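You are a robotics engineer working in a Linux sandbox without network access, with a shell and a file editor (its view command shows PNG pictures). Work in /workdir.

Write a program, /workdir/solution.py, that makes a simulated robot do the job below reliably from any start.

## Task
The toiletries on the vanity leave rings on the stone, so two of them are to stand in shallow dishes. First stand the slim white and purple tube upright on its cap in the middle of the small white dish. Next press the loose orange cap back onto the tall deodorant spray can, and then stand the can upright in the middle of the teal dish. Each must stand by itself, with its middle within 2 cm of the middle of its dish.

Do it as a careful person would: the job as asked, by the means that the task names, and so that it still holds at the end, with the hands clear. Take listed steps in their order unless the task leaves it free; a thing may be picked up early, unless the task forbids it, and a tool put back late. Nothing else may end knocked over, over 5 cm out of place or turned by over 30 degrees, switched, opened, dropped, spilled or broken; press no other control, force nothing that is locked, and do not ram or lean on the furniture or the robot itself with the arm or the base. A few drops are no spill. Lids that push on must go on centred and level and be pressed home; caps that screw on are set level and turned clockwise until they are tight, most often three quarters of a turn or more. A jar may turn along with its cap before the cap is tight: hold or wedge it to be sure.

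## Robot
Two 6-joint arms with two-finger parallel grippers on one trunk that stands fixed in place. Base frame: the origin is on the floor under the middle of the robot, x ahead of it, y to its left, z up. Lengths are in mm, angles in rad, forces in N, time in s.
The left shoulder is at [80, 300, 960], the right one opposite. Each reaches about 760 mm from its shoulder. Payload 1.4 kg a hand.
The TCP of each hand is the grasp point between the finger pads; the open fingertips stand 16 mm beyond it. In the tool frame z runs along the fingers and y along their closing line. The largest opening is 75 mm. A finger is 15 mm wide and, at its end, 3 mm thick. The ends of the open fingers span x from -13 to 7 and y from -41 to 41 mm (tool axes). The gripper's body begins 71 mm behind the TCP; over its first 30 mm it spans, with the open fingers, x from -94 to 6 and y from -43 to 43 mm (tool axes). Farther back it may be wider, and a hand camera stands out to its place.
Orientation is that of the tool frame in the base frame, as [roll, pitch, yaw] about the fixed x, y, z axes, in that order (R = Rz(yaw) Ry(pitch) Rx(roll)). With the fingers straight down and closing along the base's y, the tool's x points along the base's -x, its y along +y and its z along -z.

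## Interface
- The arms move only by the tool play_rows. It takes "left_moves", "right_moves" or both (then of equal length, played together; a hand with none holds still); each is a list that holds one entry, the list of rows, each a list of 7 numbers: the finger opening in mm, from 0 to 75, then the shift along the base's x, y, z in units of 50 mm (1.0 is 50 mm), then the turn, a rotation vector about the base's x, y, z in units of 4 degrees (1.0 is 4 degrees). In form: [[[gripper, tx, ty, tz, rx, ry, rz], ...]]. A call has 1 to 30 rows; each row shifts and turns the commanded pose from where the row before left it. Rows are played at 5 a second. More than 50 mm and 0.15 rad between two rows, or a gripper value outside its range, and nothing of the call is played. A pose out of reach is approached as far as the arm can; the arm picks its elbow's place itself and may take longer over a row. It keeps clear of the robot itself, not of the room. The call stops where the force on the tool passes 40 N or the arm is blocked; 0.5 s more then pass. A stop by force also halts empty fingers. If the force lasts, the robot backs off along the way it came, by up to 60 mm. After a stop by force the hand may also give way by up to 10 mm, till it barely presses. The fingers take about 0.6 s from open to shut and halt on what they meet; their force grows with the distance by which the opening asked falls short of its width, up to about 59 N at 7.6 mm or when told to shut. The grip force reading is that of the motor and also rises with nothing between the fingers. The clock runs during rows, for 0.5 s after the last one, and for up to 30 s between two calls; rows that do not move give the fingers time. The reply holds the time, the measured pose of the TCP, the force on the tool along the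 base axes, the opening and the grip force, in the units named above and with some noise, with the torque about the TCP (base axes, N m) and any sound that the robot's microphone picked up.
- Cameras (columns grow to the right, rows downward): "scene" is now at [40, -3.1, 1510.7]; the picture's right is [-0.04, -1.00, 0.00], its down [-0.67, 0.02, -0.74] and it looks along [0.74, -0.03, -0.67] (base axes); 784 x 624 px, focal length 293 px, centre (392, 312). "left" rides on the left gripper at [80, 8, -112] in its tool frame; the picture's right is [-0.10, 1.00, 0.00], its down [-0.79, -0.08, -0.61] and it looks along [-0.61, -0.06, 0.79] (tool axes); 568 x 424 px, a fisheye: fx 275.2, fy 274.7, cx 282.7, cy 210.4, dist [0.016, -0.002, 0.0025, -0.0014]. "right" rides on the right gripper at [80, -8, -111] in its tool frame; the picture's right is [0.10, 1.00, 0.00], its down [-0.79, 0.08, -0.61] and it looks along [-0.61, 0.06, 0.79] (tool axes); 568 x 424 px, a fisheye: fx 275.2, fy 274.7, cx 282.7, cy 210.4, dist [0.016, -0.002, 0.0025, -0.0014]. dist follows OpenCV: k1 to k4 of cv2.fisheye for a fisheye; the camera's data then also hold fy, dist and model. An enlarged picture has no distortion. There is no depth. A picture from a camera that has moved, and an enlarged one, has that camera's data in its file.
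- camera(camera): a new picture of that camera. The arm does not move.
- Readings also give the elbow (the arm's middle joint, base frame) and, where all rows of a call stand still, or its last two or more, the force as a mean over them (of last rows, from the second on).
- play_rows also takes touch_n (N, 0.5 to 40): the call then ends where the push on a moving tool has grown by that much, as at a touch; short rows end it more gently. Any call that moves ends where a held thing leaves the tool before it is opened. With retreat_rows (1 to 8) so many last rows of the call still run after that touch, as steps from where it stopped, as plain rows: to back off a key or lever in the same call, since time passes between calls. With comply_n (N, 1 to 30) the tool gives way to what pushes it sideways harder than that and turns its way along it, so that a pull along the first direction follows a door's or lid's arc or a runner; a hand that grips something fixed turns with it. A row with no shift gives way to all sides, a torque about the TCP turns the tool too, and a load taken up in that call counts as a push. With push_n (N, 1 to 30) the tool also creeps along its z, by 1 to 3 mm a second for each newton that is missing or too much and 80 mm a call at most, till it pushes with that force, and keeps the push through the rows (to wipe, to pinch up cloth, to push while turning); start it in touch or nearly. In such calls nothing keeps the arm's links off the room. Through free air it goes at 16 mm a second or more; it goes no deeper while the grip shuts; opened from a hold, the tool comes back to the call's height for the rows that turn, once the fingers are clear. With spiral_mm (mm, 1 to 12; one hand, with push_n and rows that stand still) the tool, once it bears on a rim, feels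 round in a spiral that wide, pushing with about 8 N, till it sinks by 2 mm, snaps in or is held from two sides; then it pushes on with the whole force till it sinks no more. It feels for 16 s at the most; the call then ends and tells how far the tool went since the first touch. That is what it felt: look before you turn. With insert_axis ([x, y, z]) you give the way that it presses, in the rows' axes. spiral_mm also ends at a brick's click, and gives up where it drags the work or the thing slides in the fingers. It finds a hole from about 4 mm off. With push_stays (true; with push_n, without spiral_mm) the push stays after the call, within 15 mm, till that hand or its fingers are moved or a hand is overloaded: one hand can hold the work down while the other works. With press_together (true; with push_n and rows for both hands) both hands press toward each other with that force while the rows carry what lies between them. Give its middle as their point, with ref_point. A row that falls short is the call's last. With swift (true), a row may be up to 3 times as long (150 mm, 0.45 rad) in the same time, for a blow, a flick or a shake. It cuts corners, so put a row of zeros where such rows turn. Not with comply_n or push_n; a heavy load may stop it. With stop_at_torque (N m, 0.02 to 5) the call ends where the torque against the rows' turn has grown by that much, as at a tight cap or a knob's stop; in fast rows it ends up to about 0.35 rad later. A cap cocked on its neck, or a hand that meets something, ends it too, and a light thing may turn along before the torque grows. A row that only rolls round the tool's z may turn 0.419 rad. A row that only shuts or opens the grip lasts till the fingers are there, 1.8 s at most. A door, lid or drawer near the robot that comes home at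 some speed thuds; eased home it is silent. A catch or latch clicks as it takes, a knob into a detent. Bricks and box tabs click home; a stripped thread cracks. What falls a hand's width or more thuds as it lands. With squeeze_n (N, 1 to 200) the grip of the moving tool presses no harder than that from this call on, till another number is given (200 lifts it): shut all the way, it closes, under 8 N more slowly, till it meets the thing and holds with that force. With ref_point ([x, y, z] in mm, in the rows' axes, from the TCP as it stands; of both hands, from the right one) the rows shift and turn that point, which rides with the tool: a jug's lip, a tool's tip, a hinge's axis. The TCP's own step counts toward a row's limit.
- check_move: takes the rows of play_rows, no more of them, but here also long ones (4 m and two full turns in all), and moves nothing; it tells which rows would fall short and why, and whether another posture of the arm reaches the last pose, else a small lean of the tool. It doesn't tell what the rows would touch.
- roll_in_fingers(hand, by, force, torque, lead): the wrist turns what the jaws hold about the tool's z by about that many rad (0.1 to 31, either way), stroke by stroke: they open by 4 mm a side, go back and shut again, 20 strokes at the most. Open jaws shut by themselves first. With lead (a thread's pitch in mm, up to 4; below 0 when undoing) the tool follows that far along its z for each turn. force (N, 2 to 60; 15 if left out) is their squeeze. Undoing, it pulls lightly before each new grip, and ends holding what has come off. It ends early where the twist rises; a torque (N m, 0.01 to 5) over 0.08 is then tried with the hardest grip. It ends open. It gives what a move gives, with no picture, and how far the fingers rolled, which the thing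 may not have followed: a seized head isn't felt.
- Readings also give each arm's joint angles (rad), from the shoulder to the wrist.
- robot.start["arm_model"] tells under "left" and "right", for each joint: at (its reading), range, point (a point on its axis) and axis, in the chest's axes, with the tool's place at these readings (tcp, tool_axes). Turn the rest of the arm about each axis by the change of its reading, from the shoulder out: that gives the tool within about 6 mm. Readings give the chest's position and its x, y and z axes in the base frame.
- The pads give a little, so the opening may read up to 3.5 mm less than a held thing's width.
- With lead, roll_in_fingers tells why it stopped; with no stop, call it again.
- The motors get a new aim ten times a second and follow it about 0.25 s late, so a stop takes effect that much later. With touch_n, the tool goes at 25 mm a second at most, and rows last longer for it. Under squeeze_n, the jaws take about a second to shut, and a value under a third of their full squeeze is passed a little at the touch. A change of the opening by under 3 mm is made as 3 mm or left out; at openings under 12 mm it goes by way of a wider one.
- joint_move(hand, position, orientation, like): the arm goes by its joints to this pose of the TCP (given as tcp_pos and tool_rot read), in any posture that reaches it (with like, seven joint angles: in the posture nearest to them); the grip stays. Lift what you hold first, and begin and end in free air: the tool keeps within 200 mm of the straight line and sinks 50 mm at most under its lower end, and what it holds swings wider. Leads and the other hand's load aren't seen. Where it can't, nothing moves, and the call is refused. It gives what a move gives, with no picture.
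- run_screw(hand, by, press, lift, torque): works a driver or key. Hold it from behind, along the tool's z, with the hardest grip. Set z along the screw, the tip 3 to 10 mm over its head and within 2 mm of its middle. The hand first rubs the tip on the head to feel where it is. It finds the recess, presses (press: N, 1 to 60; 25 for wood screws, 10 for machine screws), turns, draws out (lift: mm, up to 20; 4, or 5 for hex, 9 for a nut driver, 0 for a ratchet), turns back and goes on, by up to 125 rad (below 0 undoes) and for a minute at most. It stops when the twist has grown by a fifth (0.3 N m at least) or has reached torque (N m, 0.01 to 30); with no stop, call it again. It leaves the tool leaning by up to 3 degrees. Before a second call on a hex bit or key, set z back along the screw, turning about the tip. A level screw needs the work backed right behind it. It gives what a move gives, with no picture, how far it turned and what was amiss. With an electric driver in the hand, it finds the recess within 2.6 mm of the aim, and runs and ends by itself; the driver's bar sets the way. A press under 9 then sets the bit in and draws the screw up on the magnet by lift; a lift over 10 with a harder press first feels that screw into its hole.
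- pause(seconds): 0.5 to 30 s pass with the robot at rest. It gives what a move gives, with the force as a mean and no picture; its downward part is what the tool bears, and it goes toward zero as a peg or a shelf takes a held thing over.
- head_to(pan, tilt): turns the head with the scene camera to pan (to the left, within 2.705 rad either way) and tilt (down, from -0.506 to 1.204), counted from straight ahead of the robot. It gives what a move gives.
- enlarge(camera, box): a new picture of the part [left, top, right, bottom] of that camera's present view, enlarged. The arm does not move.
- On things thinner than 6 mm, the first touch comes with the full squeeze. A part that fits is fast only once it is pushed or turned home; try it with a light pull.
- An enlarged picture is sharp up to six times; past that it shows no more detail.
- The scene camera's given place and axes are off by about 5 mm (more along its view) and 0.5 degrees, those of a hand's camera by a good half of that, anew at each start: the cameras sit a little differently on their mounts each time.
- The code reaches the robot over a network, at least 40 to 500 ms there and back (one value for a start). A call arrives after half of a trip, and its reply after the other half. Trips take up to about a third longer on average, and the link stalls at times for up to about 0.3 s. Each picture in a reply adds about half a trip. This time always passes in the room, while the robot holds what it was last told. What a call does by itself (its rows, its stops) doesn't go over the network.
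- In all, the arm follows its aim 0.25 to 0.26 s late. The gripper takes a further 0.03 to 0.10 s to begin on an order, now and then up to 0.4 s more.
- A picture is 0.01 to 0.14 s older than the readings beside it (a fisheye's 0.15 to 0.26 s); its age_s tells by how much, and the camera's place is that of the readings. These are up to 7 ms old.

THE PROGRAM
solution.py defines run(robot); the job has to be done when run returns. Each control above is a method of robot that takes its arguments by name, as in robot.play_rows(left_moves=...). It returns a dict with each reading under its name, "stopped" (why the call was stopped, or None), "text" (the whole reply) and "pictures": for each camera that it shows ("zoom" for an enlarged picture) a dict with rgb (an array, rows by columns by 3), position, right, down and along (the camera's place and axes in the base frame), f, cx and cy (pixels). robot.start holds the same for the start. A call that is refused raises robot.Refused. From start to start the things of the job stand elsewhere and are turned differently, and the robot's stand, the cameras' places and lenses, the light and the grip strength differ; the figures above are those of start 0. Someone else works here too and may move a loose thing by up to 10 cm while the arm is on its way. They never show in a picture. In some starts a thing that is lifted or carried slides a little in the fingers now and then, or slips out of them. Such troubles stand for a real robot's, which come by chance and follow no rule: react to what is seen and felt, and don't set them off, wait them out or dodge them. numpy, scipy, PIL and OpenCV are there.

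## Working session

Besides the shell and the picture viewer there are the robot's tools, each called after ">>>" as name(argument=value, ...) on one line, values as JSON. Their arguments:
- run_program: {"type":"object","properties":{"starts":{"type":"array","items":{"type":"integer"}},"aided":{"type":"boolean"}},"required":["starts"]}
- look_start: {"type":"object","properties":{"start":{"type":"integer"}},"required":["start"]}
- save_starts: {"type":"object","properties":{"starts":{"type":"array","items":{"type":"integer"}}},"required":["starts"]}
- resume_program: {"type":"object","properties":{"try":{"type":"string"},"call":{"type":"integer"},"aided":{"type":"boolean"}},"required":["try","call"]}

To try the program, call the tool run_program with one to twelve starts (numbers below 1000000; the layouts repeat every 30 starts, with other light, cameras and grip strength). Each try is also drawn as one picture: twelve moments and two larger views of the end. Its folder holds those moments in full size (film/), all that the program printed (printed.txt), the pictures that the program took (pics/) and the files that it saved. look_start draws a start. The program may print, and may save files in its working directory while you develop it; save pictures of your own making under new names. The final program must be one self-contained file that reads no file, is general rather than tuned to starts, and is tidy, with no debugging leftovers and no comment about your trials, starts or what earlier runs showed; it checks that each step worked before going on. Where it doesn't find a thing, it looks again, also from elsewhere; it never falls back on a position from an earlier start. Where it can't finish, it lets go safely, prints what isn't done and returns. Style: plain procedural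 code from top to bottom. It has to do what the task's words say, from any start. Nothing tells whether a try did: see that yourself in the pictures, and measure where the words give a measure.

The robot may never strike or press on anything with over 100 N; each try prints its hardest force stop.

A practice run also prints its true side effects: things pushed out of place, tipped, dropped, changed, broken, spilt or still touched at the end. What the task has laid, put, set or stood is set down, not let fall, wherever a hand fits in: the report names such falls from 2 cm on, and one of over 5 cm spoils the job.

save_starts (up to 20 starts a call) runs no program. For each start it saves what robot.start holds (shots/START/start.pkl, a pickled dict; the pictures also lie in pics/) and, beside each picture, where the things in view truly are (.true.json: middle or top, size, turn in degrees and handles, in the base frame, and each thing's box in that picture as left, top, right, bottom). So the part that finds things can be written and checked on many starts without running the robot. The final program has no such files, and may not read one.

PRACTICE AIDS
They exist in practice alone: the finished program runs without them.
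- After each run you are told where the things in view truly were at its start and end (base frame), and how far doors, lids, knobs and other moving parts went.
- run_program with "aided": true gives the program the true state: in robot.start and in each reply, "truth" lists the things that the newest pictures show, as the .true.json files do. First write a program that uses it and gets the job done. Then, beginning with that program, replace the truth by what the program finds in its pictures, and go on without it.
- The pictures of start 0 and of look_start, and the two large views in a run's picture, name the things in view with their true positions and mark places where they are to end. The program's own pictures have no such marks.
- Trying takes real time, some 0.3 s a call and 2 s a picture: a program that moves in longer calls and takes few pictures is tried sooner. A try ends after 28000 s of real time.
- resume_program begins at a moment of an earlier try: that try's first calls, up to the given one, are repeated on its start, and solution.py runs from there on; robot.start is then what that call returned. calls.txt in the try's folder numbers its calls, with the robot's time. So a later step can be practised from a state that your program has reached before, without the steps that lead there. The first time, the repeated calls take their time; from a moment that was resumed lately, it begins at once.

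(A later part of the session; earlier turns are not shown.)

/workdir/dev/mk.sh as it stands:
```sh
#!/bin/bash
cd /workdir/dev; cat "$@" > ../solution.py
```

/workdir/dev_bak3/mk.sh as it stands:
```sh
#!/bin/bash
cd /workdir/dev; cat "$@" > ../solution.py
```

```bash
cd /workdir/dev && cat p5_plan.py p6_task.py dbg.py
```

```text
# ---------------------------------------------------------------- planning

SHOULDERS = {"left": np.array([60.0, 300.0, 960.0]), "right": np.array([60.0, -300.0, 960.0])}
PARKED = {"left": (np.array([300.0, 400.0, 1090.0]), tool_axes(45, 10)),
          "right": (np.array([300.0, -400.0, 1090.0]), tool_axes(45, -10))}
LOOKOUTS = {"left": (np.array([390.0, 280.0, 1150.0]), tool_axes(55, -25)),
            "right": (np.array([390.0, -280.0, 1150.0]), tool_axes(55, 25))}
# Ways to hold each thing (pitch of the fingers, height of the grip), best first.
GRIPS = {
    "tube": [(38, 42), (44, 50), (32, 48), (26, 58), (20, 68)],
    "cap": [(38, 26), (44, 25), (34, 29), (52, 24)],
    "can": [(30, 125), (40, 128), (20, 125), (12, 125)],
    "capped can": [(30, 130), (40, 130), (20, 130), (12, 130)],
}
SQUEEZES = {"tube": 25, "cap": 15, "can": 25, "capped can": 25}
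PRESS_SQUEEZE = 25
OPENINGS = {"tube": (75, 56), "cap": (75,), "can": (75,), "capped can": (75,)}
HOVER = {None: 20, "white dish": 30, "teal dish": 32, "can": 44}


def overreach(world, side, place, axes):
    """By how many mm a pose lies beyond the arm's comfortable reach; negative within it."""
    axes = axes @ world[side]["twist"].T
    wrist = place - world[side]["shift"] - axes @ [44, 0, 166] - SHOULDERS[side]
    heading = unit(wrist * [1, 1, 0])
    along = unit(heading * (heading @ axes[:, 2]) + UP * axes[2, 2])
    return np.linalg.norm(wrist - 74 * along - 20 * heading) - 506


def gripper_points(opening):
    """Points on the fingers, body, wrist and camera of a hand, in tool axes."""
    fingers = [grid([low, 7], np.array([1, 1, -1, -1]) * (opening / 2 + np.array([0, thick, 0, thick])), [z])
               for low, thick, z in ((-13, 3, 16), (-13, 7, 0), (-25, 13, -20), (-50, 18, -40), (-94, 24, -60))]
    body = grid([-94, -60, -27, 6], [-45, -15, 15, 45], [-71, -86, -101])
    wrist = lathe((42, -130), (42, -165), (42, -200), (42, -240))[::4] - [44, 0, 0]
    camera = np.vstack([grid([68, 93], [-22, 0, 22], [-128, -100]), grid([20, 45], [-14, 14], [-125, -108])])
    return np.vstack([*fingers, body, wrist, camera])


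def path_through(poses, spacing):
    """Poses at even steps along the straight lines between some poses."""
    path = poses[:1]
    for (start, start_axes), (end, end_axes) in zip(poses, poses[1:]):
        spin = turn_between(start_axes, end_axes)
        count = int(max(np.linalg.norm(end - start), 300 * np.linalg.norm(spin)) / spacing) + 1
        path += [(start + share * (end - start), turn(share * spin) @ start_axes)
                 for share in np.arange(1, count + 1) / count]
    return path


def gap_to(cloud, name, foot, axes):
    """Least distance of some points from the upright cylinder round a thing."""
    body = foot + BODIES[name] @ axes.T
    centre = body.mean(0)[:2]
    radius = np.linalg.norm(body[:, :2] - centre, axis=1).max()
    return np.maximum(np.linalg.norm(cloud[:, :2] - centre, axis=1) - radius, cloud[:, 2] - body[:, 2].max()).min()


def clearance(world, poses, points, spare=()):
    """Least distance from the counter and its things of some points that ride with the tool along a path."""
    cloud = np.vstack([place + points @ axes.T for place, axes in path_through(poses, 10)])
    return min([cloud[:, 2].min() - COUNTER + 8]
               + [gap_to(cloud, name, *pose) for name, pose in world["things"].items() if name not in spare])


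def plan_pose(world, side, foot, pitch, offset, spare, openings, rise=0):
    """The best way for a hand to come at a thing whose foot is at some place, or None if there is none.

    offset is the foot's place in tool axes; the hand has to be able to rise from there."""
    bearing = np.degrees(np.arctan2(*(foot - SHOULDERS[side])[1::-1]))
    best = None
    for swing in sorted(range(-42, 43, 7), key=abs):
        axes = tool_axes(pitch, bearing + swing)
        place = foot - axes @ offset
        for steep, way in enumerate((-75 * axes[:, 2], 60 * UP - 40 * axes[:, 2])):
            for opening in openings:
                cost = 0.1 * abs(swing) + steep + 0.15 * (openings[0] - opening)
                if best and cost >= best["cost"] or any(
                        overreach(world, side, place + back, axes) > 0 for back in (0, way, rise * UP)):
                    continue
                room = clearance(world, [(place, axes), (place + way, axes)], gripper_points(opening), spare)
                cost += max(0, 20 - room)
                if room > 3 and not (best and cost >= best["cost"]):
                    best = dict(cost=cost, place=place, axes=axes, way=way, opening=opening, room=room, pitch=pitch)
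    return best


def plan_placing(world, side, name, pitch, offset, goal, support):
    spare = [name, "can"] if support == "can" else [name]
    return plan_pose(world, side, goal, pitch, offset, spare, OPENINGS[name][-1:], HOVER[support] + 6)


def plan_transfer(world, name, start, goal, support):
    """The best hand and grip to take a thing at one place and set it down at another, or None."""
    options = []
    for side in SHOULDERS:
        for rank, (pitch, height) in enumerate(GRIPS[name]):
            offset = -height * UP @ tool_axes(pitch, 0)
            placing = plan_placing(world, side, name, pitch, offset, goal, support)
            taking = placing and plan_pose(world, side, start, pitch, offset, [name], OPENINGS[name])
            if taking:
                stretch = sum(np.linalg.norm(foot - SHOULDERS[side]) for foot in (start, goal))
                options.append(dict(taking, side=side, cost=taking["cost"] + placing["cost"] + 3 * rank + 0.02 * stretch))
    return min(options, key=lambda option: option["cost"], default=None)


def plan_route(world, side, place, axes):
    """The lowest path to a pose that keeps the hand and its load clear of everything."""
    start, start_axes = true_pose(world, side)
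    points, load = gripper_points(world[side]["opening"] or 50), world["load"]
    if load:
        points = np.vstack([points, load["offset"] + BODIES[load["name"]][::3] @ load["axes"].T])
    routes = []
    for lift in (0, 12, 25, 40, 55, 75, 100, 130, 160, 190, 220):
        level = start[2] + lift
        corners = [(start + UP * lift, start_axes), (np.array([*place[:2], max(level, place[2])]), axes)]
        path = []
        for spot, spot_axes in path_through([(start, start_axes)] + corners + [(place, axes)], 20)[1:]:
            for _ in range(4):
                spot = spot - unit((spot - SHOULDERS[side]) * [1, 1, 0]) * max(0, overreach(world, side, spot, spot_axes))
            path.append((spot, spot_axes))
        room = clearance(world, [pose for pose in path if pose[0][2] > start[2] + min(lift, 35) - 1], points)
        routes.append((min(room, 18 if load else 30) - lift / 40, path))
    return max(routes, key=lambda route: route[0])[1]


def bare_stone(world, foot):
    """Share of the surface round a place that is speckled like the stone and not smooth like a basin."""
    view = world["overview"]
    if "speckle" not in view:
        light = np.log(colours(view)[..., 1])
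        view["speckle"] = cv2.blur(np.abs(light - cv2.GaussianBlur(light, (0, 0), 3)), (11, 11))
    usual = np.median(sample(view["speckle"], project(view, grid(np.arange(500, 750, 10), np.arange(-250, 250, 10), [COUNTER]))))
    return (sample(view["speckle"], project(view, foot + lathe((20, 0), (40, 0)))) > 0.3 * usual).mean()


def plan_stopover(world, name, near, cost_from):
    """A clear place on the stone that a thing can be brought to and where it serves better, with the transfer there."""
    things = world["things"]
    front = min(things[dish][0][0] - SHAPES[dish][:, 0].max() for dish in FLOORS)
    middle = np.mean([things[dish][0][1] for dish in FLOORS])
    spots, options = [], []
    for foot in grid(front + np.array([22, 42, 70, 100, 130, 160]), middle + np.arange(-260, 261, 13), [COUNTER]):
        room = min(gap_to(foot + BODIES[name], other, *pose) for other, pose in things.items() if other != name)
        if room > 15 and np.linalg.norm(foot - things[name][0]) > 30:
            spots.append((0.03 * np.linalg.norm(foot - near) + 0.3 * max(0, 35 - room) + 50 * (1 - bare_stone(world, foot)), foot))
    for cost, foot in sorted(spots, key=lambda spot: spot[0]):
        onward = cost_from(foot) if cost < 25 and len(options) < 12 else None
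        transfer = onward is not None and plan_transfer(world, name, things[name][0], foot, None)
        if transfer:
            options.append((cost + onward + transfer["cost"], foot, transfer))
    return min(options, key=lambda option: option[0], default=(0, None, None))[1:]




# ---------------------------------------------------------------- handling

def travel(world, side, place, axes):
    return move(world, side, plan_route(world, side, place, axes), 22.0)


def back_away(world, side, way):
    place, axes = true_pose(world, side)
    move(world, side, [(place + way, axes)], 12.0)


def park(world):
    for side, parked in PARKED.items():
        for _ in range(3):
            if np.linalg.norm(true_pose(world, side)[0] - parked[0]) > 50:
                travel(world, side, *parked)


def pick(world, name, plan):
    """Take hold of a thing; False if it was not where it had been seen or the grip came up empty."""
    (foot, axes), side, place, tool = world["things"][name], plan["side"], plan["place"], plan["axes"]
    dbg('pick', name, side, plan)
    world[side]["opening"] = plan["opening"]
    if travel(world, side, place + plan["way"] + 20 * UP, tool) or not sight(world, side, name, 28):
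        return False
    move(world, side, [(place + plan["way"] * 0.7, tool)], 12.0)
    settle(world, side, place + plan["way"] * 0.7, tool, 2.5)
    if not sight(world, side, name, 8):
        back_away(world, side, plan["way"] * 0.3)
        return False
    if nudge(world, side, place - true_pose(world, side)[0], 10.0) or not sight(world, side, name, 4):
        back_away(world, side, plan["way"])
        return False
    settle(world, side, place, tool, 2.0, 3)
    set_opening(world, side, 0, squeeze_n=SQUEEZES[name])
    gap = set_opening(world, side, 0)
    if not 0.5 < gap / (2 * BODIES[name][:, 1].max()) < 1.5:
        set_opening(world, side, plan["opening"])
        back_away(world, side, plan["way"])
        return False
    place, tool = true_pose(world, side)
    world["load"] = dict(name=name, side=side, pitch=plan["pitch"], way=plan["way"], origin=foot, gap=gap, slack=0.0,
                         offset=(foot - place) @ tool * [1, 0, 1], axes=tool.T @ axes, jolted=False, cocked=False)
    del world["things"][name]
    dbg_load(world, side, 'held')
    nudge(world, side, 26 * UP, 9.0)
    dbg_load(world, side, 'lifted')
    return True


def still_holding(world):
    """Whether the load is still in the fingers; after a jolt it is taken to have slid down as far as it could."""
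    load = world["load"]
    place, tool = true_pose(world, load["side"])
    if load["jolted"]:
        load["jolted"] = False
        foot = place + tool @ load["offset"]
        slide = max(0, min(foot[2] - COUNTER, foot[2] + BODIES[load["name"]][:, 2].max() - place[2]))
        load["offset"], load["slack"] = load["offset"] - slide * UP @ tool, load["slack"] + slide
        set_opening(world, load["side"], 0)
        dbg_load(world, load['side'], 'after stop')
    return world["reply"][load["side"] + "_finger_gap"] > 0.3 * load["gap"]


def check_load(world, view):
    """Measure in a picture where the load now sits in the fingers."""
    load = world["load"]
    name = load["name"]
    place, tool = true_pose(world, load["side"])
    foot, axes = place + tool @ load["offset"], tool @ load["axes"]
    feet = foot + grid([0], [0], np.arange(-30, 9 + load["slack"], 2.0) if name != "capped can" else [0])
    turns = np.radians(np.arange(-60, 61, 15)) if name == "tube" else [0]
    scores, axes = max(((match(view, name, feet, turn(UP * angle) @ axes), turn(UP * angle) @ axes) for angle in turns),
                       key=lambda trial: trial[0].max())
    score, seen, axes = fit(view, name, feet[scores.argmax()], axes, {"tube": UP[None], "capped can": LEVEL}.get(name))
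    if name == "cap":
        seen = refine(view, name, seen, axes, free_shifts(view, middle_of(name, seen, axes)), 13)[1]
    dbg('load seen', name, score, seen - foot)
    if score > GOOD_MATCH[name]:
        load["offset"], load["axes"] = (seen - place) @ tool, tool.T @ axes
        if name in ("tube", "cap"):
            load["slack"] = 0.0


def view_over(world, support, doubt):
    """The view of a hand that has come with its load over a support, or None if the support is not there."""
    side = world["load"]["side"]
    view = sight(world, side, support, doubt)
    if not view:
        expected = world["things"][support][0]
        found = not find_in(world, counter_view(world), [support])
        dbg('from head', found, world["things"][support][0] - expected)
        if found and support in FLOORS and np.linalg.norm(world["things"][support][0] - expected) < 8:
            view = sight(world, side, None, 16)
    return view


def lower(world, place):
    """Sink towards a place in small steps till the load rests and the hand no longer follows; False if it never does."""
    side = world["load"]["side"]
    heights = [true_pose(world, side)[0][2]]
    while len(heights) < 45 and heights[-1] > place[2] - 16 - world["load"]["slack"]:
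        drift = np.clip(0.5 * (place - true_pose(world, side)[0]), -1, 1) * [1, 1, 0]
        if nudge(world, side, drift - 3 * UP, rest=1):
            break
        heights.append(true_pose(world, side)[0][2])
        steps = int(np.clip(2 + (heights[-1] - place[2] + world["load"]["slack"]) // 3, 2, 6))
        if len(heights) > steps and heights[-1 - steps] - heights[-1] < 1.6:
            dbg('lower', -np.diff(heights), 'contact', true_pose(world, side)[0] - place)
            return not nudge(world, side, 2 * steps * UP, rest=1)
    dbg('no contact', -np.diff(heights))
    return False


def press_home(world):
    """Lean on the held cap a little more each step, keeping it level and over the can, till it snaps; then ease off."""
    side = world["load"]["side"]
    hand = world[side]
    set_opening(world, side, 0, squeeze_n=PRESS_SQUEEZE)
    (place, axes), aims = read_pose(world, side), [hand["aim"]]
    wrench = np.concatenate([-UP, np.cross(axes @ world["load"]["offset"], -UP)]) / 1000
    bias = joint_angles(hand, *hand["aim"]) - joint_angles(hand, place, axes)
    for force in np.arange(2.5, 28, 2.5):
        now, now_axes = read_pose(world, side)
        wanted = joint_angles(hand, np.array([*place[:2], now[2]]), axes)
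        bias += 0.5 * (wanted - joint_angles(hand, now, now_axes))
        lean = arm_pose(hand, wanted)[2].T @ wrench * force / STIFFNESS
        dbg_press(world, side, force, now - place, turn_between(axes, now_axes))
        if world["snapped"] or np.abs(lean + bias).max() > 0.44 or np.linalg.norm((now - place) * [1, 1, 0.4]) > 12:
            break
        aims.append(arm_pose(hand, wanted + bias + lean)[:2])
        if play(world, side, aims[-1:], 15.0):
            return world["snapped"]
    dbg('pressed', force, world['snapped'], world['reply'].get(side + '_mean force'), read_pose(world, side)[0] - place)
    play(world, side, aims[::-1], 15.0)
    return world["snapped"]


def set_down(world, foot, support, doubt):
    """Carry the load to a place on the counter, or on a support, and lower it there; False if it did not get there."""
    load = world["load"]
    side, rise = load["side"], HOVER[support] * UP
    plan = plan_placing(world, side, load["name"], load["pitch"], load["offset"], foot, support)
    dbg('put', support, side, plan)
    if not plan:
        return False
    load["way"] = plan["way"]
    stopped = travel(world, side, plan["place"] + rise, plan["axes"])
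    dbg_load(world, side, 'carried ' + str(stopped))
    view = not load["jolted"] and view_over(world, support, doubt)
    if not view:
        return False
    if support == "can":
        sight_shoulder(world, side, view)
    check_load(world, view)
    place = foot - plan["axes"] @ load["offset"]
    settle(world, side, place + rise, plan["axes"], 1.5)
    dbg_load(world, side, 'above', foot)
    if load["jolted"] or np.linalg.norm(true_pose(world, side)[0] - place - rise) > 8:
        return False
    if not nudge(world, side, 8 * UP - rise, 6.0) and lower(world, place):
        if support != "can" or press_home(world):
            return True
        load["cocked"] = True
    if still_holding(world):
        back_away(world, side, rise)
    return False


def let_go(world):
    """Ease the fingers open and draw the hand away."""
    load, side = world["load"], world["load"]["side"]
    place, tool = true_pose(world, side)
    dbg_load(world, side, 'down')
    world["things"][load["name"]] = place + tool @ load["offset"], tool @ load["axes"]
    openings = np.clip(world["reply"][side + "_finger_gap"] + np.array([0, 0, 4, 4, 8, 8, 15, 25, 50, 75, 75]),
                       0, OPENINGS[load["name"]][-1])
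    world["reply"] = world["robot"].play_rows(**{side + "_moves": [[[float(gap), 0, 0, 0, 0, 0, 0] for gap in openings]]})
    dbg_load(world, side, 'let go')
    world[side]["opening"], world["load"] = openings[-1], None
    back_away(world, side, load["way"])


def put(world, foot, support):
    """Set the load down at a place or on a support and let go of it; failing that, back where it came from."""
    load = world["load"]
    for attempt in range(5):
        if attempt == 3 or load["cocked"]:
            foot, support = load["origin"], None
        if not still_holding(world) or set_down(world, on_top_of(world, support) if support else foot, support,
                                                20 + 8 * min(attempt, 1) if support else 8):
            break
    else:
        lower(world, true_pose(world, load["side"])[0] * [1, 1, 0])
    let_go(world)


# ---------------------------------------------------------------- the job

def survey(world):
    """Find everything afresh, from the head and if need be from the hands; returns the things still not seen."""
    world["earlier"].update(world["things"])
    world["overview"], world["things"] = counter_view(world), {}
    missing = find_in(world, world["overview"], ("teal dish", "candle", "white dish", "cap", "can", "tube"))
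    missing = [name for name in missing if name != "candle"]
    if missing:
        missing = find_in(world, counter_view(world), missing)
    for side, lookout in LOOKOUTS.items():
        if missing:
            travel(world, side, *lookout)
            missing = find_in(world, sight(world, side, None, 20), missing)
            park(world)
    return missing


def stands_in(world, name, dish):
    things = world["things"]
    return name in things and dish in things and np.linalg.norm((things[name][0] - things[dish][0])[:2]) < 13


def on_top_of(world, support):
    return world["things"][support][0] + FLOORS.get(support, CAP_SEAT) * UP


def transfer_to(world, name, plan, goal, support):
    """Take a thing as planned and put it at its goal; False if there is no plan."""
    if plan and pick(world, name, plan):
        put(world, goal, support)
    return bool(plan)


def bring(world, name, support):
    """Bring a thing onto its support, or to a stopover if no hand reaches both; False if neither can be done."""
    start, goal = world["things"][name][0], on_top_of(world, support)

    def cost_from(foot):
        return (plan_transfer(world, name, foot, goal, support) or {}).get("cost")

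    if transfer_to(world, name, plan_transfer(world, name, start, goal, support), goal, support):
        return True
    stopover, plan = plan_stopover(world, name, (start + goal) / 2, cost_from)
    dbg('stopover', stopover - world["things"]["white dish"][0] if plan else None)
    return transfer_to(world, name, plan, stopover, None)


def draw_can_nearer(world):
    """Stand the can where a hand reaches well over it."""
    pitch, height = GRIPS["cap"][0]

    def cost_from(foot):
        plans = [plan_placing(world, side, "cap", pitch, -height * UP @ tool_axes(pitch, 0), foot + CAP_SEAT * UP, "can")
                 for side in SHOULDERS]
        return min((plan["cost"] for plan in plans if plan), default=None)

    spot, plan = plan_stopover(world, "can", world["things"]["teal dish"][0] - [60, 0, 0], cost_from)
    dbg('can spot', spot - world["things"]["white dish"][0] if plan else None)
    return transfer_to(world, "can", plan, spot, None)


def left_to_do(world):
    steps = {"stand the tube in the white dish": stands_in(world, "tube", "white dish"),
             "press the cap onto the can": world["snapped"] and "capped can" in world["things"],
             "stand the can in the teal dish": stands_in(world, "capped can", "teal dish")}
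    return [step for step, done in steps.items() if not done]


def next_step(world):
    """Work at the first step that is not done; False if there is no way to."""
    things = world["things"]
    if not stands_in(world, "tube", "white dish"):
        return bring(world, "tube", "white dish")
    if world["snapped"] and "capped can" in things:
        return bring(world, "capped can", "teal dish")
    if "capped can" in things:
        foot, axes = things["can"] = things.pop("capped can")
        things["cap"] = foot + CAP_SEAT * UP, axes
    world["snapped"] = False
    return bring(world, "cap", "can") or draw_can_nearer(world)


def work(world):
    """Clear the head's view, then look and take one step after another for as long as there is one to take."""
    for side, parked in PARKED.items():
        place, axes = read_pose(world, side)
        move(world, side, [(place + [-20, 0, 115], axes), parked], 35.0)
        hand_view(world, side)
    world["robot"].head_to(pan=0, tilt=0.8)
    missing = survey(world)
    for _ in range(16):
        if missing or not left_to_do(world) or not next_step(world):
            break
        park(world)
        missing = survey(world)
    if missing:
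        print("Not found:", ", ".join(missing))


def run(robot):
    world = dict(robot=robot, reply=robot.start, things={}, earlier={}, load=None, snapped=False)
    for side in SHOULDERS:
        world[side] = dict(aim=read_pose(world, side), shift=np.zeros(3), twist=np.eye(3), doubt=4.5, opening=75,
                           model=robot.start["arm_model"][side], chest=np.array(robot.start["chest position"]))
    try:
        work(world)
    except robot.Refused as refusal:
        print("The robot refused a call:", refusal)
        if world["load"]:
            put(world, world["load"]["origin"], None)
        park(world)
    print("Not done: " + "; ".join(left_to_do(world)) if left_to_do(world) else "All done.")

# ---- dev only
import pickle as _pk, time as _tm
np.set_printoptions(precision=1,suppress=True,linewidth=200)
_LOG=[]; _T={}; _OUT=open('detail.txt','w') if __name__!='lib' else None
_NAMES={'night serum':'tube','shell dish':'white dish','deodorant spray':'can','ring dish':'teal dish','deodorant cap':'cap','jar candle':'candle'}
def _truth(r):
    for t in r.get('truth',[]):
        if t['name'] in _NAMES: _T[_NAMES[t['name']]]=dict(t,foot=np.array([*t['centre'][:2],t['foot_top_z'][0]]))
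    if 'can' in _T: _T['capped can']=_T['can']
class _Spy:
    def __init__(s,r): s._r=r; s.start=r.start; s.Refused=r.Refused; _truth(r.start)
    def __getattr__(s,k):
        f=getattr(s._r,k)
        def g(**a):
            r=f(**a); _LOG.append((k,a,r)); _truth(r)
            odd=[l for l in r['text'].split('\n') if l.startswith(('heard','stopped')) or 'out of reach' in l]
            if odd: dbg('!!',[l[:110] for l in odd])
            return r
        return g
def _n(): return sum(x[0] not in('note','start') for x in _LOG)
def _f(x):
    if isinstance(x,dict) and 'cost' in x: return f"cost {x['cost']:.0f} room {x['room']:.0f} pitch {x['pitch']} yaw {np.degrees(np.arctan2(x['axes'][1,2],x['axes'][0,2])):.0f} open {x['opening']} way {x['way'][2]:.0f}"
    return f'{x:.2f}' if isinstance(x,(float,np.floating)) else str(x)
def dbg(*a): print(_n(),*map(_f,a),file=_OUT,flush=True); _LOG.append(('note',a[0],a[1:]))
def dbg_found(world,name,score,foot,axes):
    if name=='teal dish' and name in _T and foot is not None: _T['ref']=foot-_T[name]['foot']
    dbg('  found',name,score,foot,*((foot-_T[name]['foot']-_T['ref'],_T[name]['tilt']) if name in _T and foot is not None else ()))
def dbg_sight(world,side,target,error,log):
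    dbg(' sight',side,target,'shift',world[side]['shift']-error,' '.join(f'{n[:5]} {s:.2f} {e-error}' for n,s,e in log))
    _LOG.append(('note','state',dict(things=dict(world['things']),hand={k:v for k,v in world[side].items()},side=side,target=target,load=dict(world['load'] or {}))))
def dbg_load(world,side,tag,goal=None):
    l=world['load']; p,R=true_pose(world,side); t=_T.get(l['name']); f=p+R@l['offset']
    dbg('load',tag,l['name'],'gap',world['reply'][side+'_finger_gap'],*(('true',t['foot'],'tilt',t['tilt'],'belief-true',f-t['foot']-_T['ref']) if t else ()),*(('belief-goal',f-goal) if goal is not None else ()))
def dbg_press(world,side,force,d,spin):
    if 'cap' in _T: dbg('  lean',force,d,np.degrees(spin),'cap',_T['cap']['centre'],_T['cap']['tilt'],'can',_T['can']['centre'][:2],_T['can']['tilt'],'gap',world['reply'][side+'_finger_gap'],world['reply'].get(side+'_mean force'))
_run=run
def run(robot):
    _LOG.append(('start',{},robot.start)); t0=_tm.process_time()
    try: _run(_Spy(robot))
    finally: dbg('cpu',_tm.process_time()-t0); _pk.dump(_LOG,open('log.pkl','wb'))
```

```bash
cd /workdir/dev && ./mk.sh p[1-6]_*.py dbg.py && cat sm.sh && python -c "import ast;ast.parse(open('/workdir/solution.py').read())" && ls /workdir /workdir/runs 2>/dev/null | tail -40
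```

```text
#!/bin/bash
# compact summary of runs: sm.sh PREFIX
for d in /workdir/runs/$1_start*; do echo "== $(basename $d) $(cat $d/printed.txt | tr '\n' ' ' | cut -c1-150)"; grep -E "pick|!!|press|spot|stopover|after stop|carried [^N]|no contact|slip|from head F|put.*None$" $d/detail.txt | sed -E 's/ cost [0-9]+//; s/ open [0-9]+ way [0-9]+//; s/ +/ /g' | sed -E "s, room [0-9]+,,; s, yaw -?[0-9]+,,; s,True .*,," | grep -v "heard: snap" | cut -c1-130 | tr '\n' ';'; echo; done
011_start5
012_start5
013_start0
013_start11
013_start5
014_start0
014_start25
014_start5
015_start0
015_start1
015_start2
015_start25
015_start3
015_start5
016_start1
016_start25
016_start5
016_start7
017_start1
017_start25
017_start5
017_start63
017_start71
017_start72
018_start100
018_start101
018_start102
018_start103
018_start104
018_start105
019_start106
019_start107
019_start108
019_start109
019_start110
019_start111
019_start112
019_start133
020_start11
020_start25
```

>>> run_program(starts=[113,114,115,116,117,118,119,136], aided=true)

```text
start 113: the program ran to its end; ended at 128 s after 61 calls; force stops 0; side effects: deodorant spray tipped; deodorant spray was dropped, not set down; picture: runs/021_start113/film.png
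truly, at the start (base frame, mm): night serum middle [466.0, 145.0, 950.0], turned -137.0 degrees; shell dish middle [470.0, 20.0, 906.0], turned 0.0 degrees; deodorant spray middle [602.0, -62.0, 986.0], turned 61.0 degrees; ring dish middle [480.0, -110.0, 908.0], turned 0.0 degrees; deodorant cap middle [550.0, 210.0, 914.0], turned 0.0 degrees; top vanity drawer middle [593.0, -9.0, 765.0], slid to 0.0 (shut 0.0, open 390.0); jar candle middle [660.0, 48.0, 932.0], turned 0.0 degrees
truly, at the end (base frame, mm): night serum middle [475.0, 19.0, 957.0], turned -155.0 degrees; shell dish middle [470.0, 20.0, 906.0], turned 0.0 degrees; deodorant spray middle [659.0, -478.0, 793.0], turned -14.0 degrees; ring dish middle [474.0, -110.0, 908.0], turned -3.0 degrees; deodorant cap middle [550.0, 210.0, 914.0], turned 0.0 degrees
truly, parts that move: top vanity drawer slides from 0 (shut) to 390 (open) mm: 0 at the start, 0 to 0 on the way, 0 at the end; hand soap pump slides from 0 (shut) to 14 (open) mm: -0 at the start, -0 to -0 on the way, -0 at the end; rose hand wash pump slides from 0 (shut) to 14 (open) mm: -0 at the start, -0 to -0 on the way, -0 at the end; middle vanity drawer slides from 0 (shut) to 390 (open) mm: 0 at the start, 0 to 0 on the way, 0 at the end; right sink hot tap turns from 0 (shut) to 80 (open) degrees: 0 at the start, 0 to 0 on the way, 0 at the end
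Not found: can
Not done: press the cap onto the can; stand the can in the teal dish

start 114: the program ran to its end; ended at 300 s after 158 calls; force stops 0; side effects: none; picture: runs/021_start114/film.png
truly, at the start (base frame, mm): night serum middle [468.0, 127.0, 950.0], turned 7.0 degrees; shell dish middle [520.0, 20.0, 906.0], turned 0.0 degrees; deodorant spray middle [705.0, -136.0, 986.0], turned 67.0 degrees; ring dish middle [530.0, -110.0, 908.0], turned 0.0 degrees; deodorant cap middle [600.0, 210.0, 914.0], turned 0.0 degrees; top vanity drawer middle [643.0, -9.0, 765.0], slid to 0.0 (shut 0.0, open 390.0); jar candle middle [710.0, 48.0, 932.0], turned 0.0 degrees; hand soap middle [812.0, 255.0, 971.0], turned -50.0 degrees
truly, at the end (base frame, mm): night serum middle [521.0, 18.0, 957.0], turned -2.0 degrees; shell dish middle [520.0, 20.0, 906.0], turned 0.0 degrees; deodorant spray middle [531.0, -108.0, 993.0], turned 72.0 degrees; ring dish middle [530.0, -110.0, 908.0], turned 0.0 degrees; deodorant cap middle [531.0, -108.0, 1072.0], turned -30.0 degrees
truly, parts that move: top vanity drawer slides from 0 (shut) to 390 (open) mm: 0 at the start, 0 to 0 on the way, 0 at the end; dental tape lid turns from 0 (shut) to 120 (open) degrees: -0 at the start, -0 to -0 on the way, -0 at the end; hand soap pump slides from 0 (shut) to 14 (open) mm: -0 at the start, -0 to -0 on the way, -0 at the end; rose hand wash pump slides from 0 (shut) to 14 (open) mm: -0 at the start, -0 to -0 on the way, -0 at the end; middle vanity drawer slides from 0 (shut) to 390 (open) mm: 0 at the start, 0 to 0 on the way, 0 at the end; right sink hot tap turns from 0 (shut) to 80 (open) degrees: 0 at the start, 0 to 0 on the way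, 0 at the end; left sink cold tap turns from 0 (shut) to 80 (open) degrees: 0 at the start, 0 to 0 on the way, 0 at the end
All done.

start 115: the program ran to its end; ended at 183 s after 103 calls; force stops 0; side effects: none; picture: runs/021_start115/film.png
truly, at the start (base frame, mm): night serum middle [417.0, 167.0, 950.0], turned -66.0 degrees; shell dish middle [420.0, 20.0, 906.0], turned 0.0 degrees; deodorant spray middle [596.0, -182.0, 986.0], turned -67.0 degrees; ring dish middle [430.0, -110.0, 908.0], turned 0.0 degrees; deodorant cap middle [500.0, 210.0, 914.0], turned 0.0 degrees; top vanity drawer middle [543.0, -9.0, 765.0], slid to 0.0 (shut 0.0, open 390.0); jar candle middle [610.0, 48.0, 932.0], turned 0.0 degrees; hand soap middle [712.0, 255.0, 971.0], turned -50.0 degrees; hand soap pump middle [706.0, 250.0, 1074.0], slid to -0.0 (shut 0.0, open 14.0)
truly, at the end (base frame, mm): night serum middle [425.0, 16.0, 957.0], turned -78.0 degrees; shell dish middle [420.0, 20.0, 906.0], turned 0.0 degrees; deodorant spray middle [435.0, -106.0, 993.0], turned -53.0 degrees; ring dish middle [430.0, -110.0, 908.0], turned 0.0 degrees; deodorant cap middle [435.0, -106.0, 1072.0], turned -17.0 degrees; hand soap pump middle [706.0, 250.0, 1074.0], slid to -0.0 (shut 0.0, open 14.0)
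truly, parts that move: top vanity drawer slides from 0 (shut) to 390 (open) mm: 0 at the start, 0 to 0 on the way, 0 at the end; hand soap pump slides from 0 (shut) to 14 (open) mm: -0 at the start, -0 to -0 on the way, -0 at the end; rose hand wash pump slides from 0 (shut) to 14 (open) mm: -0 at the start, -0 to -0 on the way, -0 at the end; middle vanity drawer slides from 0 (shut) to 390 (open) mm: 0 at the start, 0 to 0 on the way, 0 at the end; left sink cold tap turns from 0 (shut) to 80 (open) degrees: 0 at the start, 0 to 0 on the way, 0 at the end; right sink hot tap turns from 0 (shut) to 80 (open) degrees: 0 at the start, 0 to 0 on the way, 0 at the end
All done.

start 116: the program ran to its end; ended at 264 s after 145 calls; force stops 0; side effects: none; picture: runs/021_start116/film.png
truly, at the start (base frame, mm): night serum middle [530.0, 111.0, 950.0], turned -95.0 degrees; shell dish middle [520.0, 20.0, 906.0], turned 0.0 degrees; deodorant spray middle [632.0, -187.0, 986.0], turned 123.0 degrees; ring dish middle [530.0, -110.0, 908.0], turned 0.0 degrees; deodorant cap middle [600.0, 210.0, 914.0], turned 0.0 degrees; top vanity drawer middle [643.0, -9.0, 765.0], slid to 0.0 (shut 0.0, open 390.0); jar candle middle [710.0, 48.0, 932.0], turned 0.0 degrees; hand soap middle [812.0, 255.0, 971.0], turned -50.0 degrees
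truly, at the end (base frame, mm): night serum middle [527.0, 22.0, 957.0], turned -104.0 degrees; shell dish middle [520.0, 20.0, 906.0], turned 0.0 degrees; deodorant spray middle [535.0, -111.0, 993.0], turned 133.0 degrees; ring dish middle [530.0, -110.0, 908.0], turned 0.0 degrees; deodorant cap middle [535.0, -111.0, 1072.0], turned -23.0 degrees
truly, parts that move: top vanity drawer slides from 0 (shut) to 390 (open) mm: 0 at the start, 0 to 0 on the way, 0 at the end; dental tape lid turns from 0 (shut) to 120 (open) degrees: -0 at the start, -0 to -0 on the way, -0 at the end; hand soap pump slides from 0 (shut) to 14 (open) mm: -0 at the start, -0 to -0 on the way, -0 at the end; rose hand wash pump slides from 0 (shut) to 14 (open) mm: -0 at the start, -0 to -0 on the way, -0 at the end; middle vanity drawer slides from 0 (shut) to 390 (open) mm: 0 at the start, 0 to 0 on the way, 0 at the end; left sink cold tap turns from 0 (shut) to 80 (open) degrees: 0 at the start, 0 to 0 on the way, 0 at the end; right sink hot tap turns from 0 (shut) to 80 (open) degrees: 0 at the start, 0 to 0 on the way, 0 at the end
All done.

start 117: the program ran to its end; ended at 260 s after 138 calls; force stops 0; side effects: none; picture: runs/021_start117/film.png
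truly, at the start (base frame, mm): night serum middle [563.0, 164.0, 950.0], turned 7.0 degrees; shell dish middle [520.0, 70.0, 906.0], turned 0.0 degrees; deodorant spray middle [497.0, -157.0, 986.0], turned 99.0 degrees; ring dish middle [530.0, -60.0, 908.0], turned 0.0 degrees; deodorant cap middle [600.0, 260.0, 914.0], turned 0.0 degrees; jar candle middle [710.0, 98.0, 932.0], turned 0.0 degrees; top vanity drawer middle [643.0, 41.0, 765.0], slid to 0.0 (shut 0.0, open 390.0); hand soap middle [812.0, 305.0, 971.0], turned -50.0 degrees; hand soap pump middle [806.0, 300.0, 1074.0], slid to -0.0 (shut 0.0, open 14.0)
truly, at the end (base frame, mm): night serum middle [526.0, 67.0, 957.0], turned -5.0 degrees; shell dish middle [520.0, 70.0, 906.0], turned 0.0 degrees; deodorant spray middle [529.0, -57.0, 993.0], turned 107.0 degrees; ring dish middle [530.0, -60.0, 908.0], turned 0.0 degrees; deodorant cap middle [529.0, -57.0, 1072.0], turned -25.0 degrees
truly, parts that move: top vanity drawer slides from 0 (shut) to 390 (open) mm: 0 at the start, 0 to 0 on the way, 0 at the end; hand soap pump slides from 0 (shut) to 14 (open) mm: -0 at the start, -0 to -0 on the way, -0 at the end; dental tape lid turns from 0 (shut) to 120 (open) degrees: -0 at the start, -0 to -0 on the way, -0 at the end; rose hand wash pump slides from 0 (shut) to 14 (open) mm: -0 at the start, -0 to -0 on the way, -0 at the end; middle vanity drawer slides from 0 (shut) to 390 (open) mm: 0 at the start, 0 to 0 on the way, 0 at the end; left sink cold tap turns from 0 (shut) to 80 (open) degrees: 0 at the start, 0 to 0 on the way, 0 at the end
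All done.

start 118: the program ran to its end; ended at 292 s after 160 calls; force stops 0; side effects: none; picture: runs/021_start118/film.png
truly, at the start (base frame, mm): night serum middle [481.0, 46.0, 950.0], turned -167.0 degrees; shell dish middle [520.0, -30.0, 906.0], turned 0.0 degrees; deodorant spray middle [681.0, -116.0, 986.0], turned -69.0 degrees; ring dish middle [530.0, -160.0, 908.0], turned 0.0 degrees; deodorant cap middle [600.0, 160.0, 914.0], turned 0.0 degrees; top vanity drawer middle [643.0, -59.0, 765.0], slid to 0.0 (shut 0.0, open 390.0); hand soap middle [812.0, 205.0, 971.0], turned -50.0 degrees; jar candle middle [710.0, -2.0, 932.0], turned 0.0 degrees
truly, at the end (base frame, mm): night serum middle [524.0, -33.0, 957.0], turned -176.0 degrees; shell dish middle [520.0, -30.0, 906.0], turned 0.0 degrees; deodorant spray middle [537.0, -158.0, 993.0], turned -68.0 degrees; ring dish middle [530.0, -160.0, 908.0], turned 0.0 degrees; deodorant cap middle [537.0, -158.0, 1072.0], turned -46.0 degrees
truly, parts that move: top vanity drawer slides from 0 (shut) to 390 (open) mm: 0 at the start, 0 to 0 on the way, 0 at the end; dental tape lid turns from 0 (shut) to 120 (open) degrees: -0 at the start, -0 to -0 on the way, -0 at the end; hand soap pump slides from 0 (shut) to 14 (open) mm: -0 at the start, -0 to -0 on the way, -0 at the end; middle vanity drawer slides from 0 (shut) to 390 (open) mm: 0 at the start, 0 to 0 on the way, 0 at the end; rose hand wash pump slides from 0 (shut) to 14 (open) mm: -0 at the start, -0 to -0 on the way, -0 at the end; left sink cold tap turns from 0 (shut) to 80 (open) degrees: 0 at the start, 0 to 0 on the way, 0 at the end
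All done.

start 119: the program ran to its end; ended at 249 s after 138 calls; force stops 0; side effects: none; picture: runs/021_start119/film.png
truly, at the start (base frame, mm): night serum middle [523.0, 214.0, 950.0], turned 12.0 degrees; shell dish middle [520.0, 20.0, 906.0], turned 0.0 degrees; deodorant spray middle [578.0, -219.0, 986.0], turned 26.0 degrees; ring dish middle [530.0, -110.0, 908.0], turned 0.0 degrees; deodorant cap middle [600.0, 210.0, 914.0], turned 0.0 degrees; dental tape lid middle [614.0, -8.0, 748.0], turned to -0.0 degrees (shut 0.0, open 120.0); top vanity drawer middle [643.0, -9.0, 765.0], slid to 0.0 (shut 0.0, open 390.0); jar candle middle [710.0, 48.0, 932.0], turned 0.0 degrees; hand soap middle [812.0, 255.0, 971.0], turned -50.0 degrees
truly, at the end (base frame, mm): night serum middle [521.0, 14.0, 957.0], turned -12.0 degrees; shell dish middle [520.0, 20.0, 906.0], turned 0.0 degrees; deodorant spray middle [533.0, -106.0, 993.0], turned 39.0 degrees; ring dish middle [530.0, -110.0, 908.0], turned 0.0 degrees; deodorant cap middle [533.0, -106.0, 1072.0], turned -39.0 degrees
truly, parts that move: dental tape lid turns from 0 (shut) to 120 (open) degrees: -0 at the start, -0 to -0 on the way, -0 at the end; top vanity drawer slides from 0 (shut) to 390 (open) mm: 0 at the start, 0 to 0 on the way, 0 at the end; hand soap pump slides from 0 (shut) to 14 (open) mm: -0 at the start, -0 to -0 on the way, -0 at the end; left sink cold tap turns from 0 (shut) to 80 (open) degrees: 0 at the start, 0 to 0 on the way, 0 at the end; rose hand wash pump slides from 0 (shut) to 14 (open) mm: -0 at the start, -0 to -0 on the way, -0 at the end; middle vanity drawer slides from 0 (shut) to 390 (open) mm: 0 at the start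, 0 to 0 on the way, 0 at the end; right sink hot tap turns from 0 (shut) to 80 (open) degrees: 0 at the start, 0 to 0 on the way, 0 at the end
All done.

start 136: the program ran to its end; ended at 321 s after 165 calls; force stops 0; side effects: none; picture: runs/021_start136/film.png
truly, at the start (base frame, mm): night serum middle [615.0, 154.0, 950.0], turned -171.0 degrees; shell dish middle [520.0, 20.0, 906.0], turned 0.0 degrees; deodorant spray middle [668.0, -156.0, 986.0], turned -126.0 degrees; ring dish middle [530.0, -110.0, 908.0], turned 0.0 degrees; deodorant cap middle [600.0, 210.0, 914.0], turned 0.0 degrees; dental tape middle [614.0, -8.0, 739.0], turned 177.0 degrees; top vanity drawer middle [643.0, -9.0, 765.0], slid to 0.0 (shut 0.0, open 390.0); jar candle middle [710.0, 48.0, 932.0], turned 0.0 degrees; hand soap middle [812.0, 255.0, 971.0], turned -50.0 degrees
truly, at the end (base frame, mm): night serum middle [521.0, 20.0, 957.0], turned -161.0 degrees; shell dish middle [520.0, 20.0, 906.0], turned 0.0 degrees; deodorant spray middle [530.0, -109.0, 993.0], turned -115.0 degrees; ring dish middle [530.0, -110.0, 908.0], turned 0.0 degrees; deodorant cap middle [530.0, -109.0, 1072.0], turned -34.0 degrees
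truly, parts that move: top vanity drawer slides from 0 (shut) to 390 (open) mm: 0 at the start, 0 to 0 on the way, 0 at the end; dental tape lid turns from 0 (shut) to 120 (open) degrees: -0 at the start, -0 to -0 on the way, -0 at the end; hand soap pump slides from 0 (shut) to 14 (open) mm: -0 at the start, -0 to -0 on the way, -0 at the end; left sink cold tap turns from 0 (shut) to 80 (open) degrees: 0 at the start, 0 to 0 on the way, 0 at the end; rose hand wash pump slides from 0 (shut) to 14 (open) mm: -0 at the start, -0 to -0 on the way, -0 at the end; middle vanity drawer slides from 0 (shut) to 390 (open) mm: 0 at the start, 0 to 0 on the way, 0 at the end; right sink hot tap turns from 0 (shut) to 80 (open) degrees: 0 at the start, 0 to 0 on the way, 0 at the end
All done.
```

```bash
cd /workdir; cat runs/021_start113/detail.txt | cut -c1-260; dev/sm.sh 021
```

```text
7   found teal dish 0.84 [ 480.9 -114.1  895. ] [0. 0. 0.] 0
7   found candle 0.95 [657.4  41.6 895. ] [-3.5 -2.2  0. ] 0
7   found white dish 0.89 [469.3  13.7 895. ] [-1.6 -2.1  0. ] 0
7   found cap 0.91 [550. 202. 895.] [-0.9 -3.9  0. ] 0
7   found can 0.56 [600.  -66.4 895. ] [-2.9 -0.2  0. ] 0
7   found tube 0.85 [467.2 137.5 895. ] [ 0.3 -3.4  0. ] 0
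7 pick tube left cost 22 room 36 pitch 44 yaw -22 open 75 way 52
9  sight left tube shift [  0.1 -11.3   2. ] teal  0.67 [  1.9 -10.   -2.4] candl 0.50 [12.7 -9.2 -4.4] white 0.87 [ 3.7 -4.9 -1.8] cap 0.96 [-3.3  0.6  1.7] can 0.38 [  9.  -10.2  -6. ] tube 0.80 [ 3.7 -1.3 -2. ]
12  sight left tube shift [ -0.5 -12.8   2.4] teal  0.65 [  5.5 -17.   -4. ] candl 0.42 [-9.9  4.5  0.7] white 0.93 [ 3.8 -5.  -1.4] cap 0.97 [-3.2  0.9  1.9] can 0.27 [  9.4 -10.2  -5.9] tube 0.79 [ 2.2 -0.9 -0.8]
14  sight left tube shift [ -0.3 -12.4   2.1] teal  0.56 [  6.9 -28.5  -3.6] candl 0.09 [-16.6   5.4  -1.4] white 0.83 [ 3.5 -6.3 -0.8] cap 0.90 [-1.8  1.2  0.5] can 0.17 [ 18.4 -22.6  -4.8] tube 0.73 [ 2.4 -1.1 -0.3]
19 load held tube gap 28.20 true [467. 148. 895.] tilt 0 belief-true [-0.6 -6.3 -0. ]
20 load lifted tube gap 28.20 true [465. 149. 910.] tilt 1 belief-true [-1.5 -6.1  1.3]
20 put white dish left cost 0 room 20 pitch 44 yaw -35 open 56 way 52
21 load carried None tube gap 28.20 true [466.  27. 944.] tilt 1 belief-true [-0.2 -6.4  1.4]
22  sight left white dish shift [ -2.  -10.4   0.5] teal  0.72 [-2.4 -2.7 -1.3] candl 0.98 [-5.3  0.5  0.1] white 0.80 [ 1.8 -1.4 -1.6] can 0.03 [ 3.7 -4.9 -4.9]
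22 load seen tube 0.79 [ 0.   0.  -0.5]
24 load above tube gap 28.20 true [470.  21. 932.] tilt 1 belief-true [-1.4 -3.9 -0.6] belief-goal [ 0.3 -0.8 29.4]
30 lower [ 2.   3.   3.1  0.2 -0. ] contact [ 3.8 -2.6 -0.6]
31 load down tube gap 28.20 true [473.  19. 902.] tilt 1 belief-true [ 0.3 -4.7 -0.5]
32 load let go tube gap 56.20 true [475.  19. 902.] tilt 0 belief-true [-6.8 -1.3 -5.9]
36   found teal dish 0.99 [ 480.7 -113.7  895. ] [0. 0. 0.] 0
36   found candle 0.95 [656.7  42.8 895. ] [-4.  -1.5  0. ] 0
36   found white dish 0.67 [471.2  14.4 895. ] [ 0.5 -1.9  0. ] 0
36   found cap 0.90 [549.6 202.9 895. ] [-1.  -3.3  0. ] 0
36   found can 0.55 [599.3 -65.4 895. ] [-3.4  0.4  0. ] 0
36   found tube 0.81 [475.4  13.6 902. ] [-0.3 -1.7  0. ] 0
36 stopover None
36 can spot [ -23.5 -246.     0. ]
36 pick can right cost 20 room 42 pitch 30 yaw 24 open 75 way 37
38  sight right can shift [ -2.4  -9.1 -13.5] candl 0.78 [-9.2 -8.5  3.9] cap 0.25 [ 2.1 10.6 -0.9] can 0.84 [ 2.2  1.  -0.9] tube 0.84 [-7.   3.5 -1.8]
41  sight right can shift [ -2.2  -9.7 -16. ] candl 0.82 [-7.7 -6.7  0.6] cap 0.44 [ 5.2 14.8 -4.8] can 0.87 [ 0.9  0.4 -0.2] tube 0.71 [-4.4  4.4 -3.4]
43  sight right can shift [ -0.7 -10.5 -15.7] candl 0.80 [-3.7 -4.  -0.8] cap 0.87 [ 2.5  4.  -0.4] can 0.82 [-0.8 -0.2  0.2]
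45 load held can gap 48.80 true [602. -62. 895.] tilt 0 belief-true [-3.5  0.5 -0. ]
46 load lifted can gap 46.70 true [593. -65. 895.] tilt 0 belief-true [ 5.3  3.8 23.5]
46 put None right cost 0 room 87 pitch 30 yaw 10 open 75 way 37
47 !! ['stopped in row 10 (right hand): the held thing left the tool; the commanded pose is now the measured one']
47 load carried stopped in row 10 (right hand): the held thing left the tool; the commanded pose is now the measured one can gap 23.20 true [ 569. -307.  885.] tilt 90 belief-true [-65.8 141.8  54.9]
48 load after stop can gap 0.00 true [ 657. -478.  753.] tilt 96 belief-true [-153.8  313.5  141.9]
48 load down can gap 0.00 true [ 657. -478.  753.] tilt 96 belief-true [-153.8  313.5  141.9]
49 load let go can gap 75.00 true [ 659. -478.  751.] tilt 97 belief-true [-155.9  313.7  143.9]
53   found teal dish 0.84 [ 474.1 -113.4  895. ] [0. 0. 0.] 0
53   found candle 0.93 [657.1  42.  895. ] [-3.  -2.6  0. ] 0
53   found white dish 0.67 [471.5  13.8 895. ] [ 1.4 -2.9  0. ] 0
53   found cap 0.91 [549.8 202.4 895. ] [-0.3 -4.2  0. ] 0
53   found can 0.29 [547.1 201.  895. ] [-111.9  682.4  144. ] 97
53   found tube 0.80 [475.7  13.4 902. ] [ 0.6 -2.3  0. ] 0
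55   found can 0.29 [547.7 202.  895. ] [-111.3  683.3  144. ] 97
57  sight left None shift [  0.1 -10.8   1.3] teal  0.67 [  6.9 -19.  -10.3] candl 0.77 [-1.5  2.5  0.7] white 0.50 [-0.3 -1.  -0.5] cap 0.90 [-1.4  1.4  1.8] tube 0.74 [-2.5  4.   2.4]
57   found can 0.27 [547.4 204.9 895. ] [-111.7  686.3  144. ] 97
60  sight right None shift [-1.8 -3.1 -4.6] teal  0.82 [ 2.4  0.  -4.1] candl 0.72 [-1.  -3.8  0.3] white 0.37 [ -9.1 -15.4  13.5] cap 0.56 [  8.8  18.1 -10.6] tube 0.72 [ 1.1  3.4 -3.7]
60   found can 0.31 [ 455.2 -405.7  895. ] [-203.9   75.7  144. ] 97
61 cpu 25.28
== 021_start113 Not found: can Not done: press the cap onto the can; stand the can in the teal dish 
7 pick tube left pitch 44;36 stopover None;36 can spot [ -23.5 -246. 0. ];36 pick can right pitch 30;47 !! ['stopped in row 10 (right hand): the held thing left the tool; the commanded pose is now the measured one'];47 load carried stopped in row 10 (right hand): the held thing left the tool; the commanded pose is now the measured one can gap 2;48 load after stop can gap 0.00 true [ 657. -478. 753.] tilt 96 belief-true [-153.8 313.5 141.9];
== 021_start114 All done. 
7 pick tube left pitch 44;33 stopover None;33 can spot [ -23.9 -247.7 0. ];33 pick can right pitch 20;63 stopover [-23.8 116.4 0. ];63 pick cap left pitch 38;91 pick cap right pitch 38;120 pressed 15.00 ;126 pick capped can right pitch 30;
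== 021_start115 All done. 
7 pick tube left pitch 44;36 pick cap right pitch 34;67 pressed 17.50 ;73 pick capped can right pitch 30;
== 021_start116 All done. 
7 pick tube right pitch 44;44 stopover [ -5.2 117.7 0. ];44 pick cap left pitch 38;75 pick cap right pitch 34;108 pressed 17.50 ;114 pick capped can right pitch 30;
== 021_start117 All done. 
7 pick tube left pitch 44;39 stopover [-24.5 117.1 0. ];39 pick cap left pitch 38;70 pick cap right pitch 38;103 pressed 17.50 ;109 pick capped can right pitch 30;
== 021_start118 All done. 
7 pick tube left pitch 44;33 stopover None;33 can spot [ -24.4 -247.4 0. ];33 pick can right pitch 30;61 stopover [-24.3 116.6 0. ];61 pick cap left pitch 38;93 pick cap right pitch 38;122 pressed 15.00 ;128 pick capped can right pitch 30;
== 021_start119 All done. 
9 pick tube left pitch 44;35 stopover [-23.8 116.3 0. ];35 pick cap left pitch 38;66 pick cap right pitch 34;99 pressed 17.50 ;105 pick capped can right pitch 30;
== 021_start136 All done. 
7 pick tube left pitch 44;38 stopover None;38 can spot [ -24.6 -247. 0. ];38 pick can right pitch 30;66 stopover [-24.6 117. 0. ];66 pick cap left pitch 38;98 pick cap right pitch 38;129 pressed 17.50 ;135 pick capped can right pitch 30;
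```

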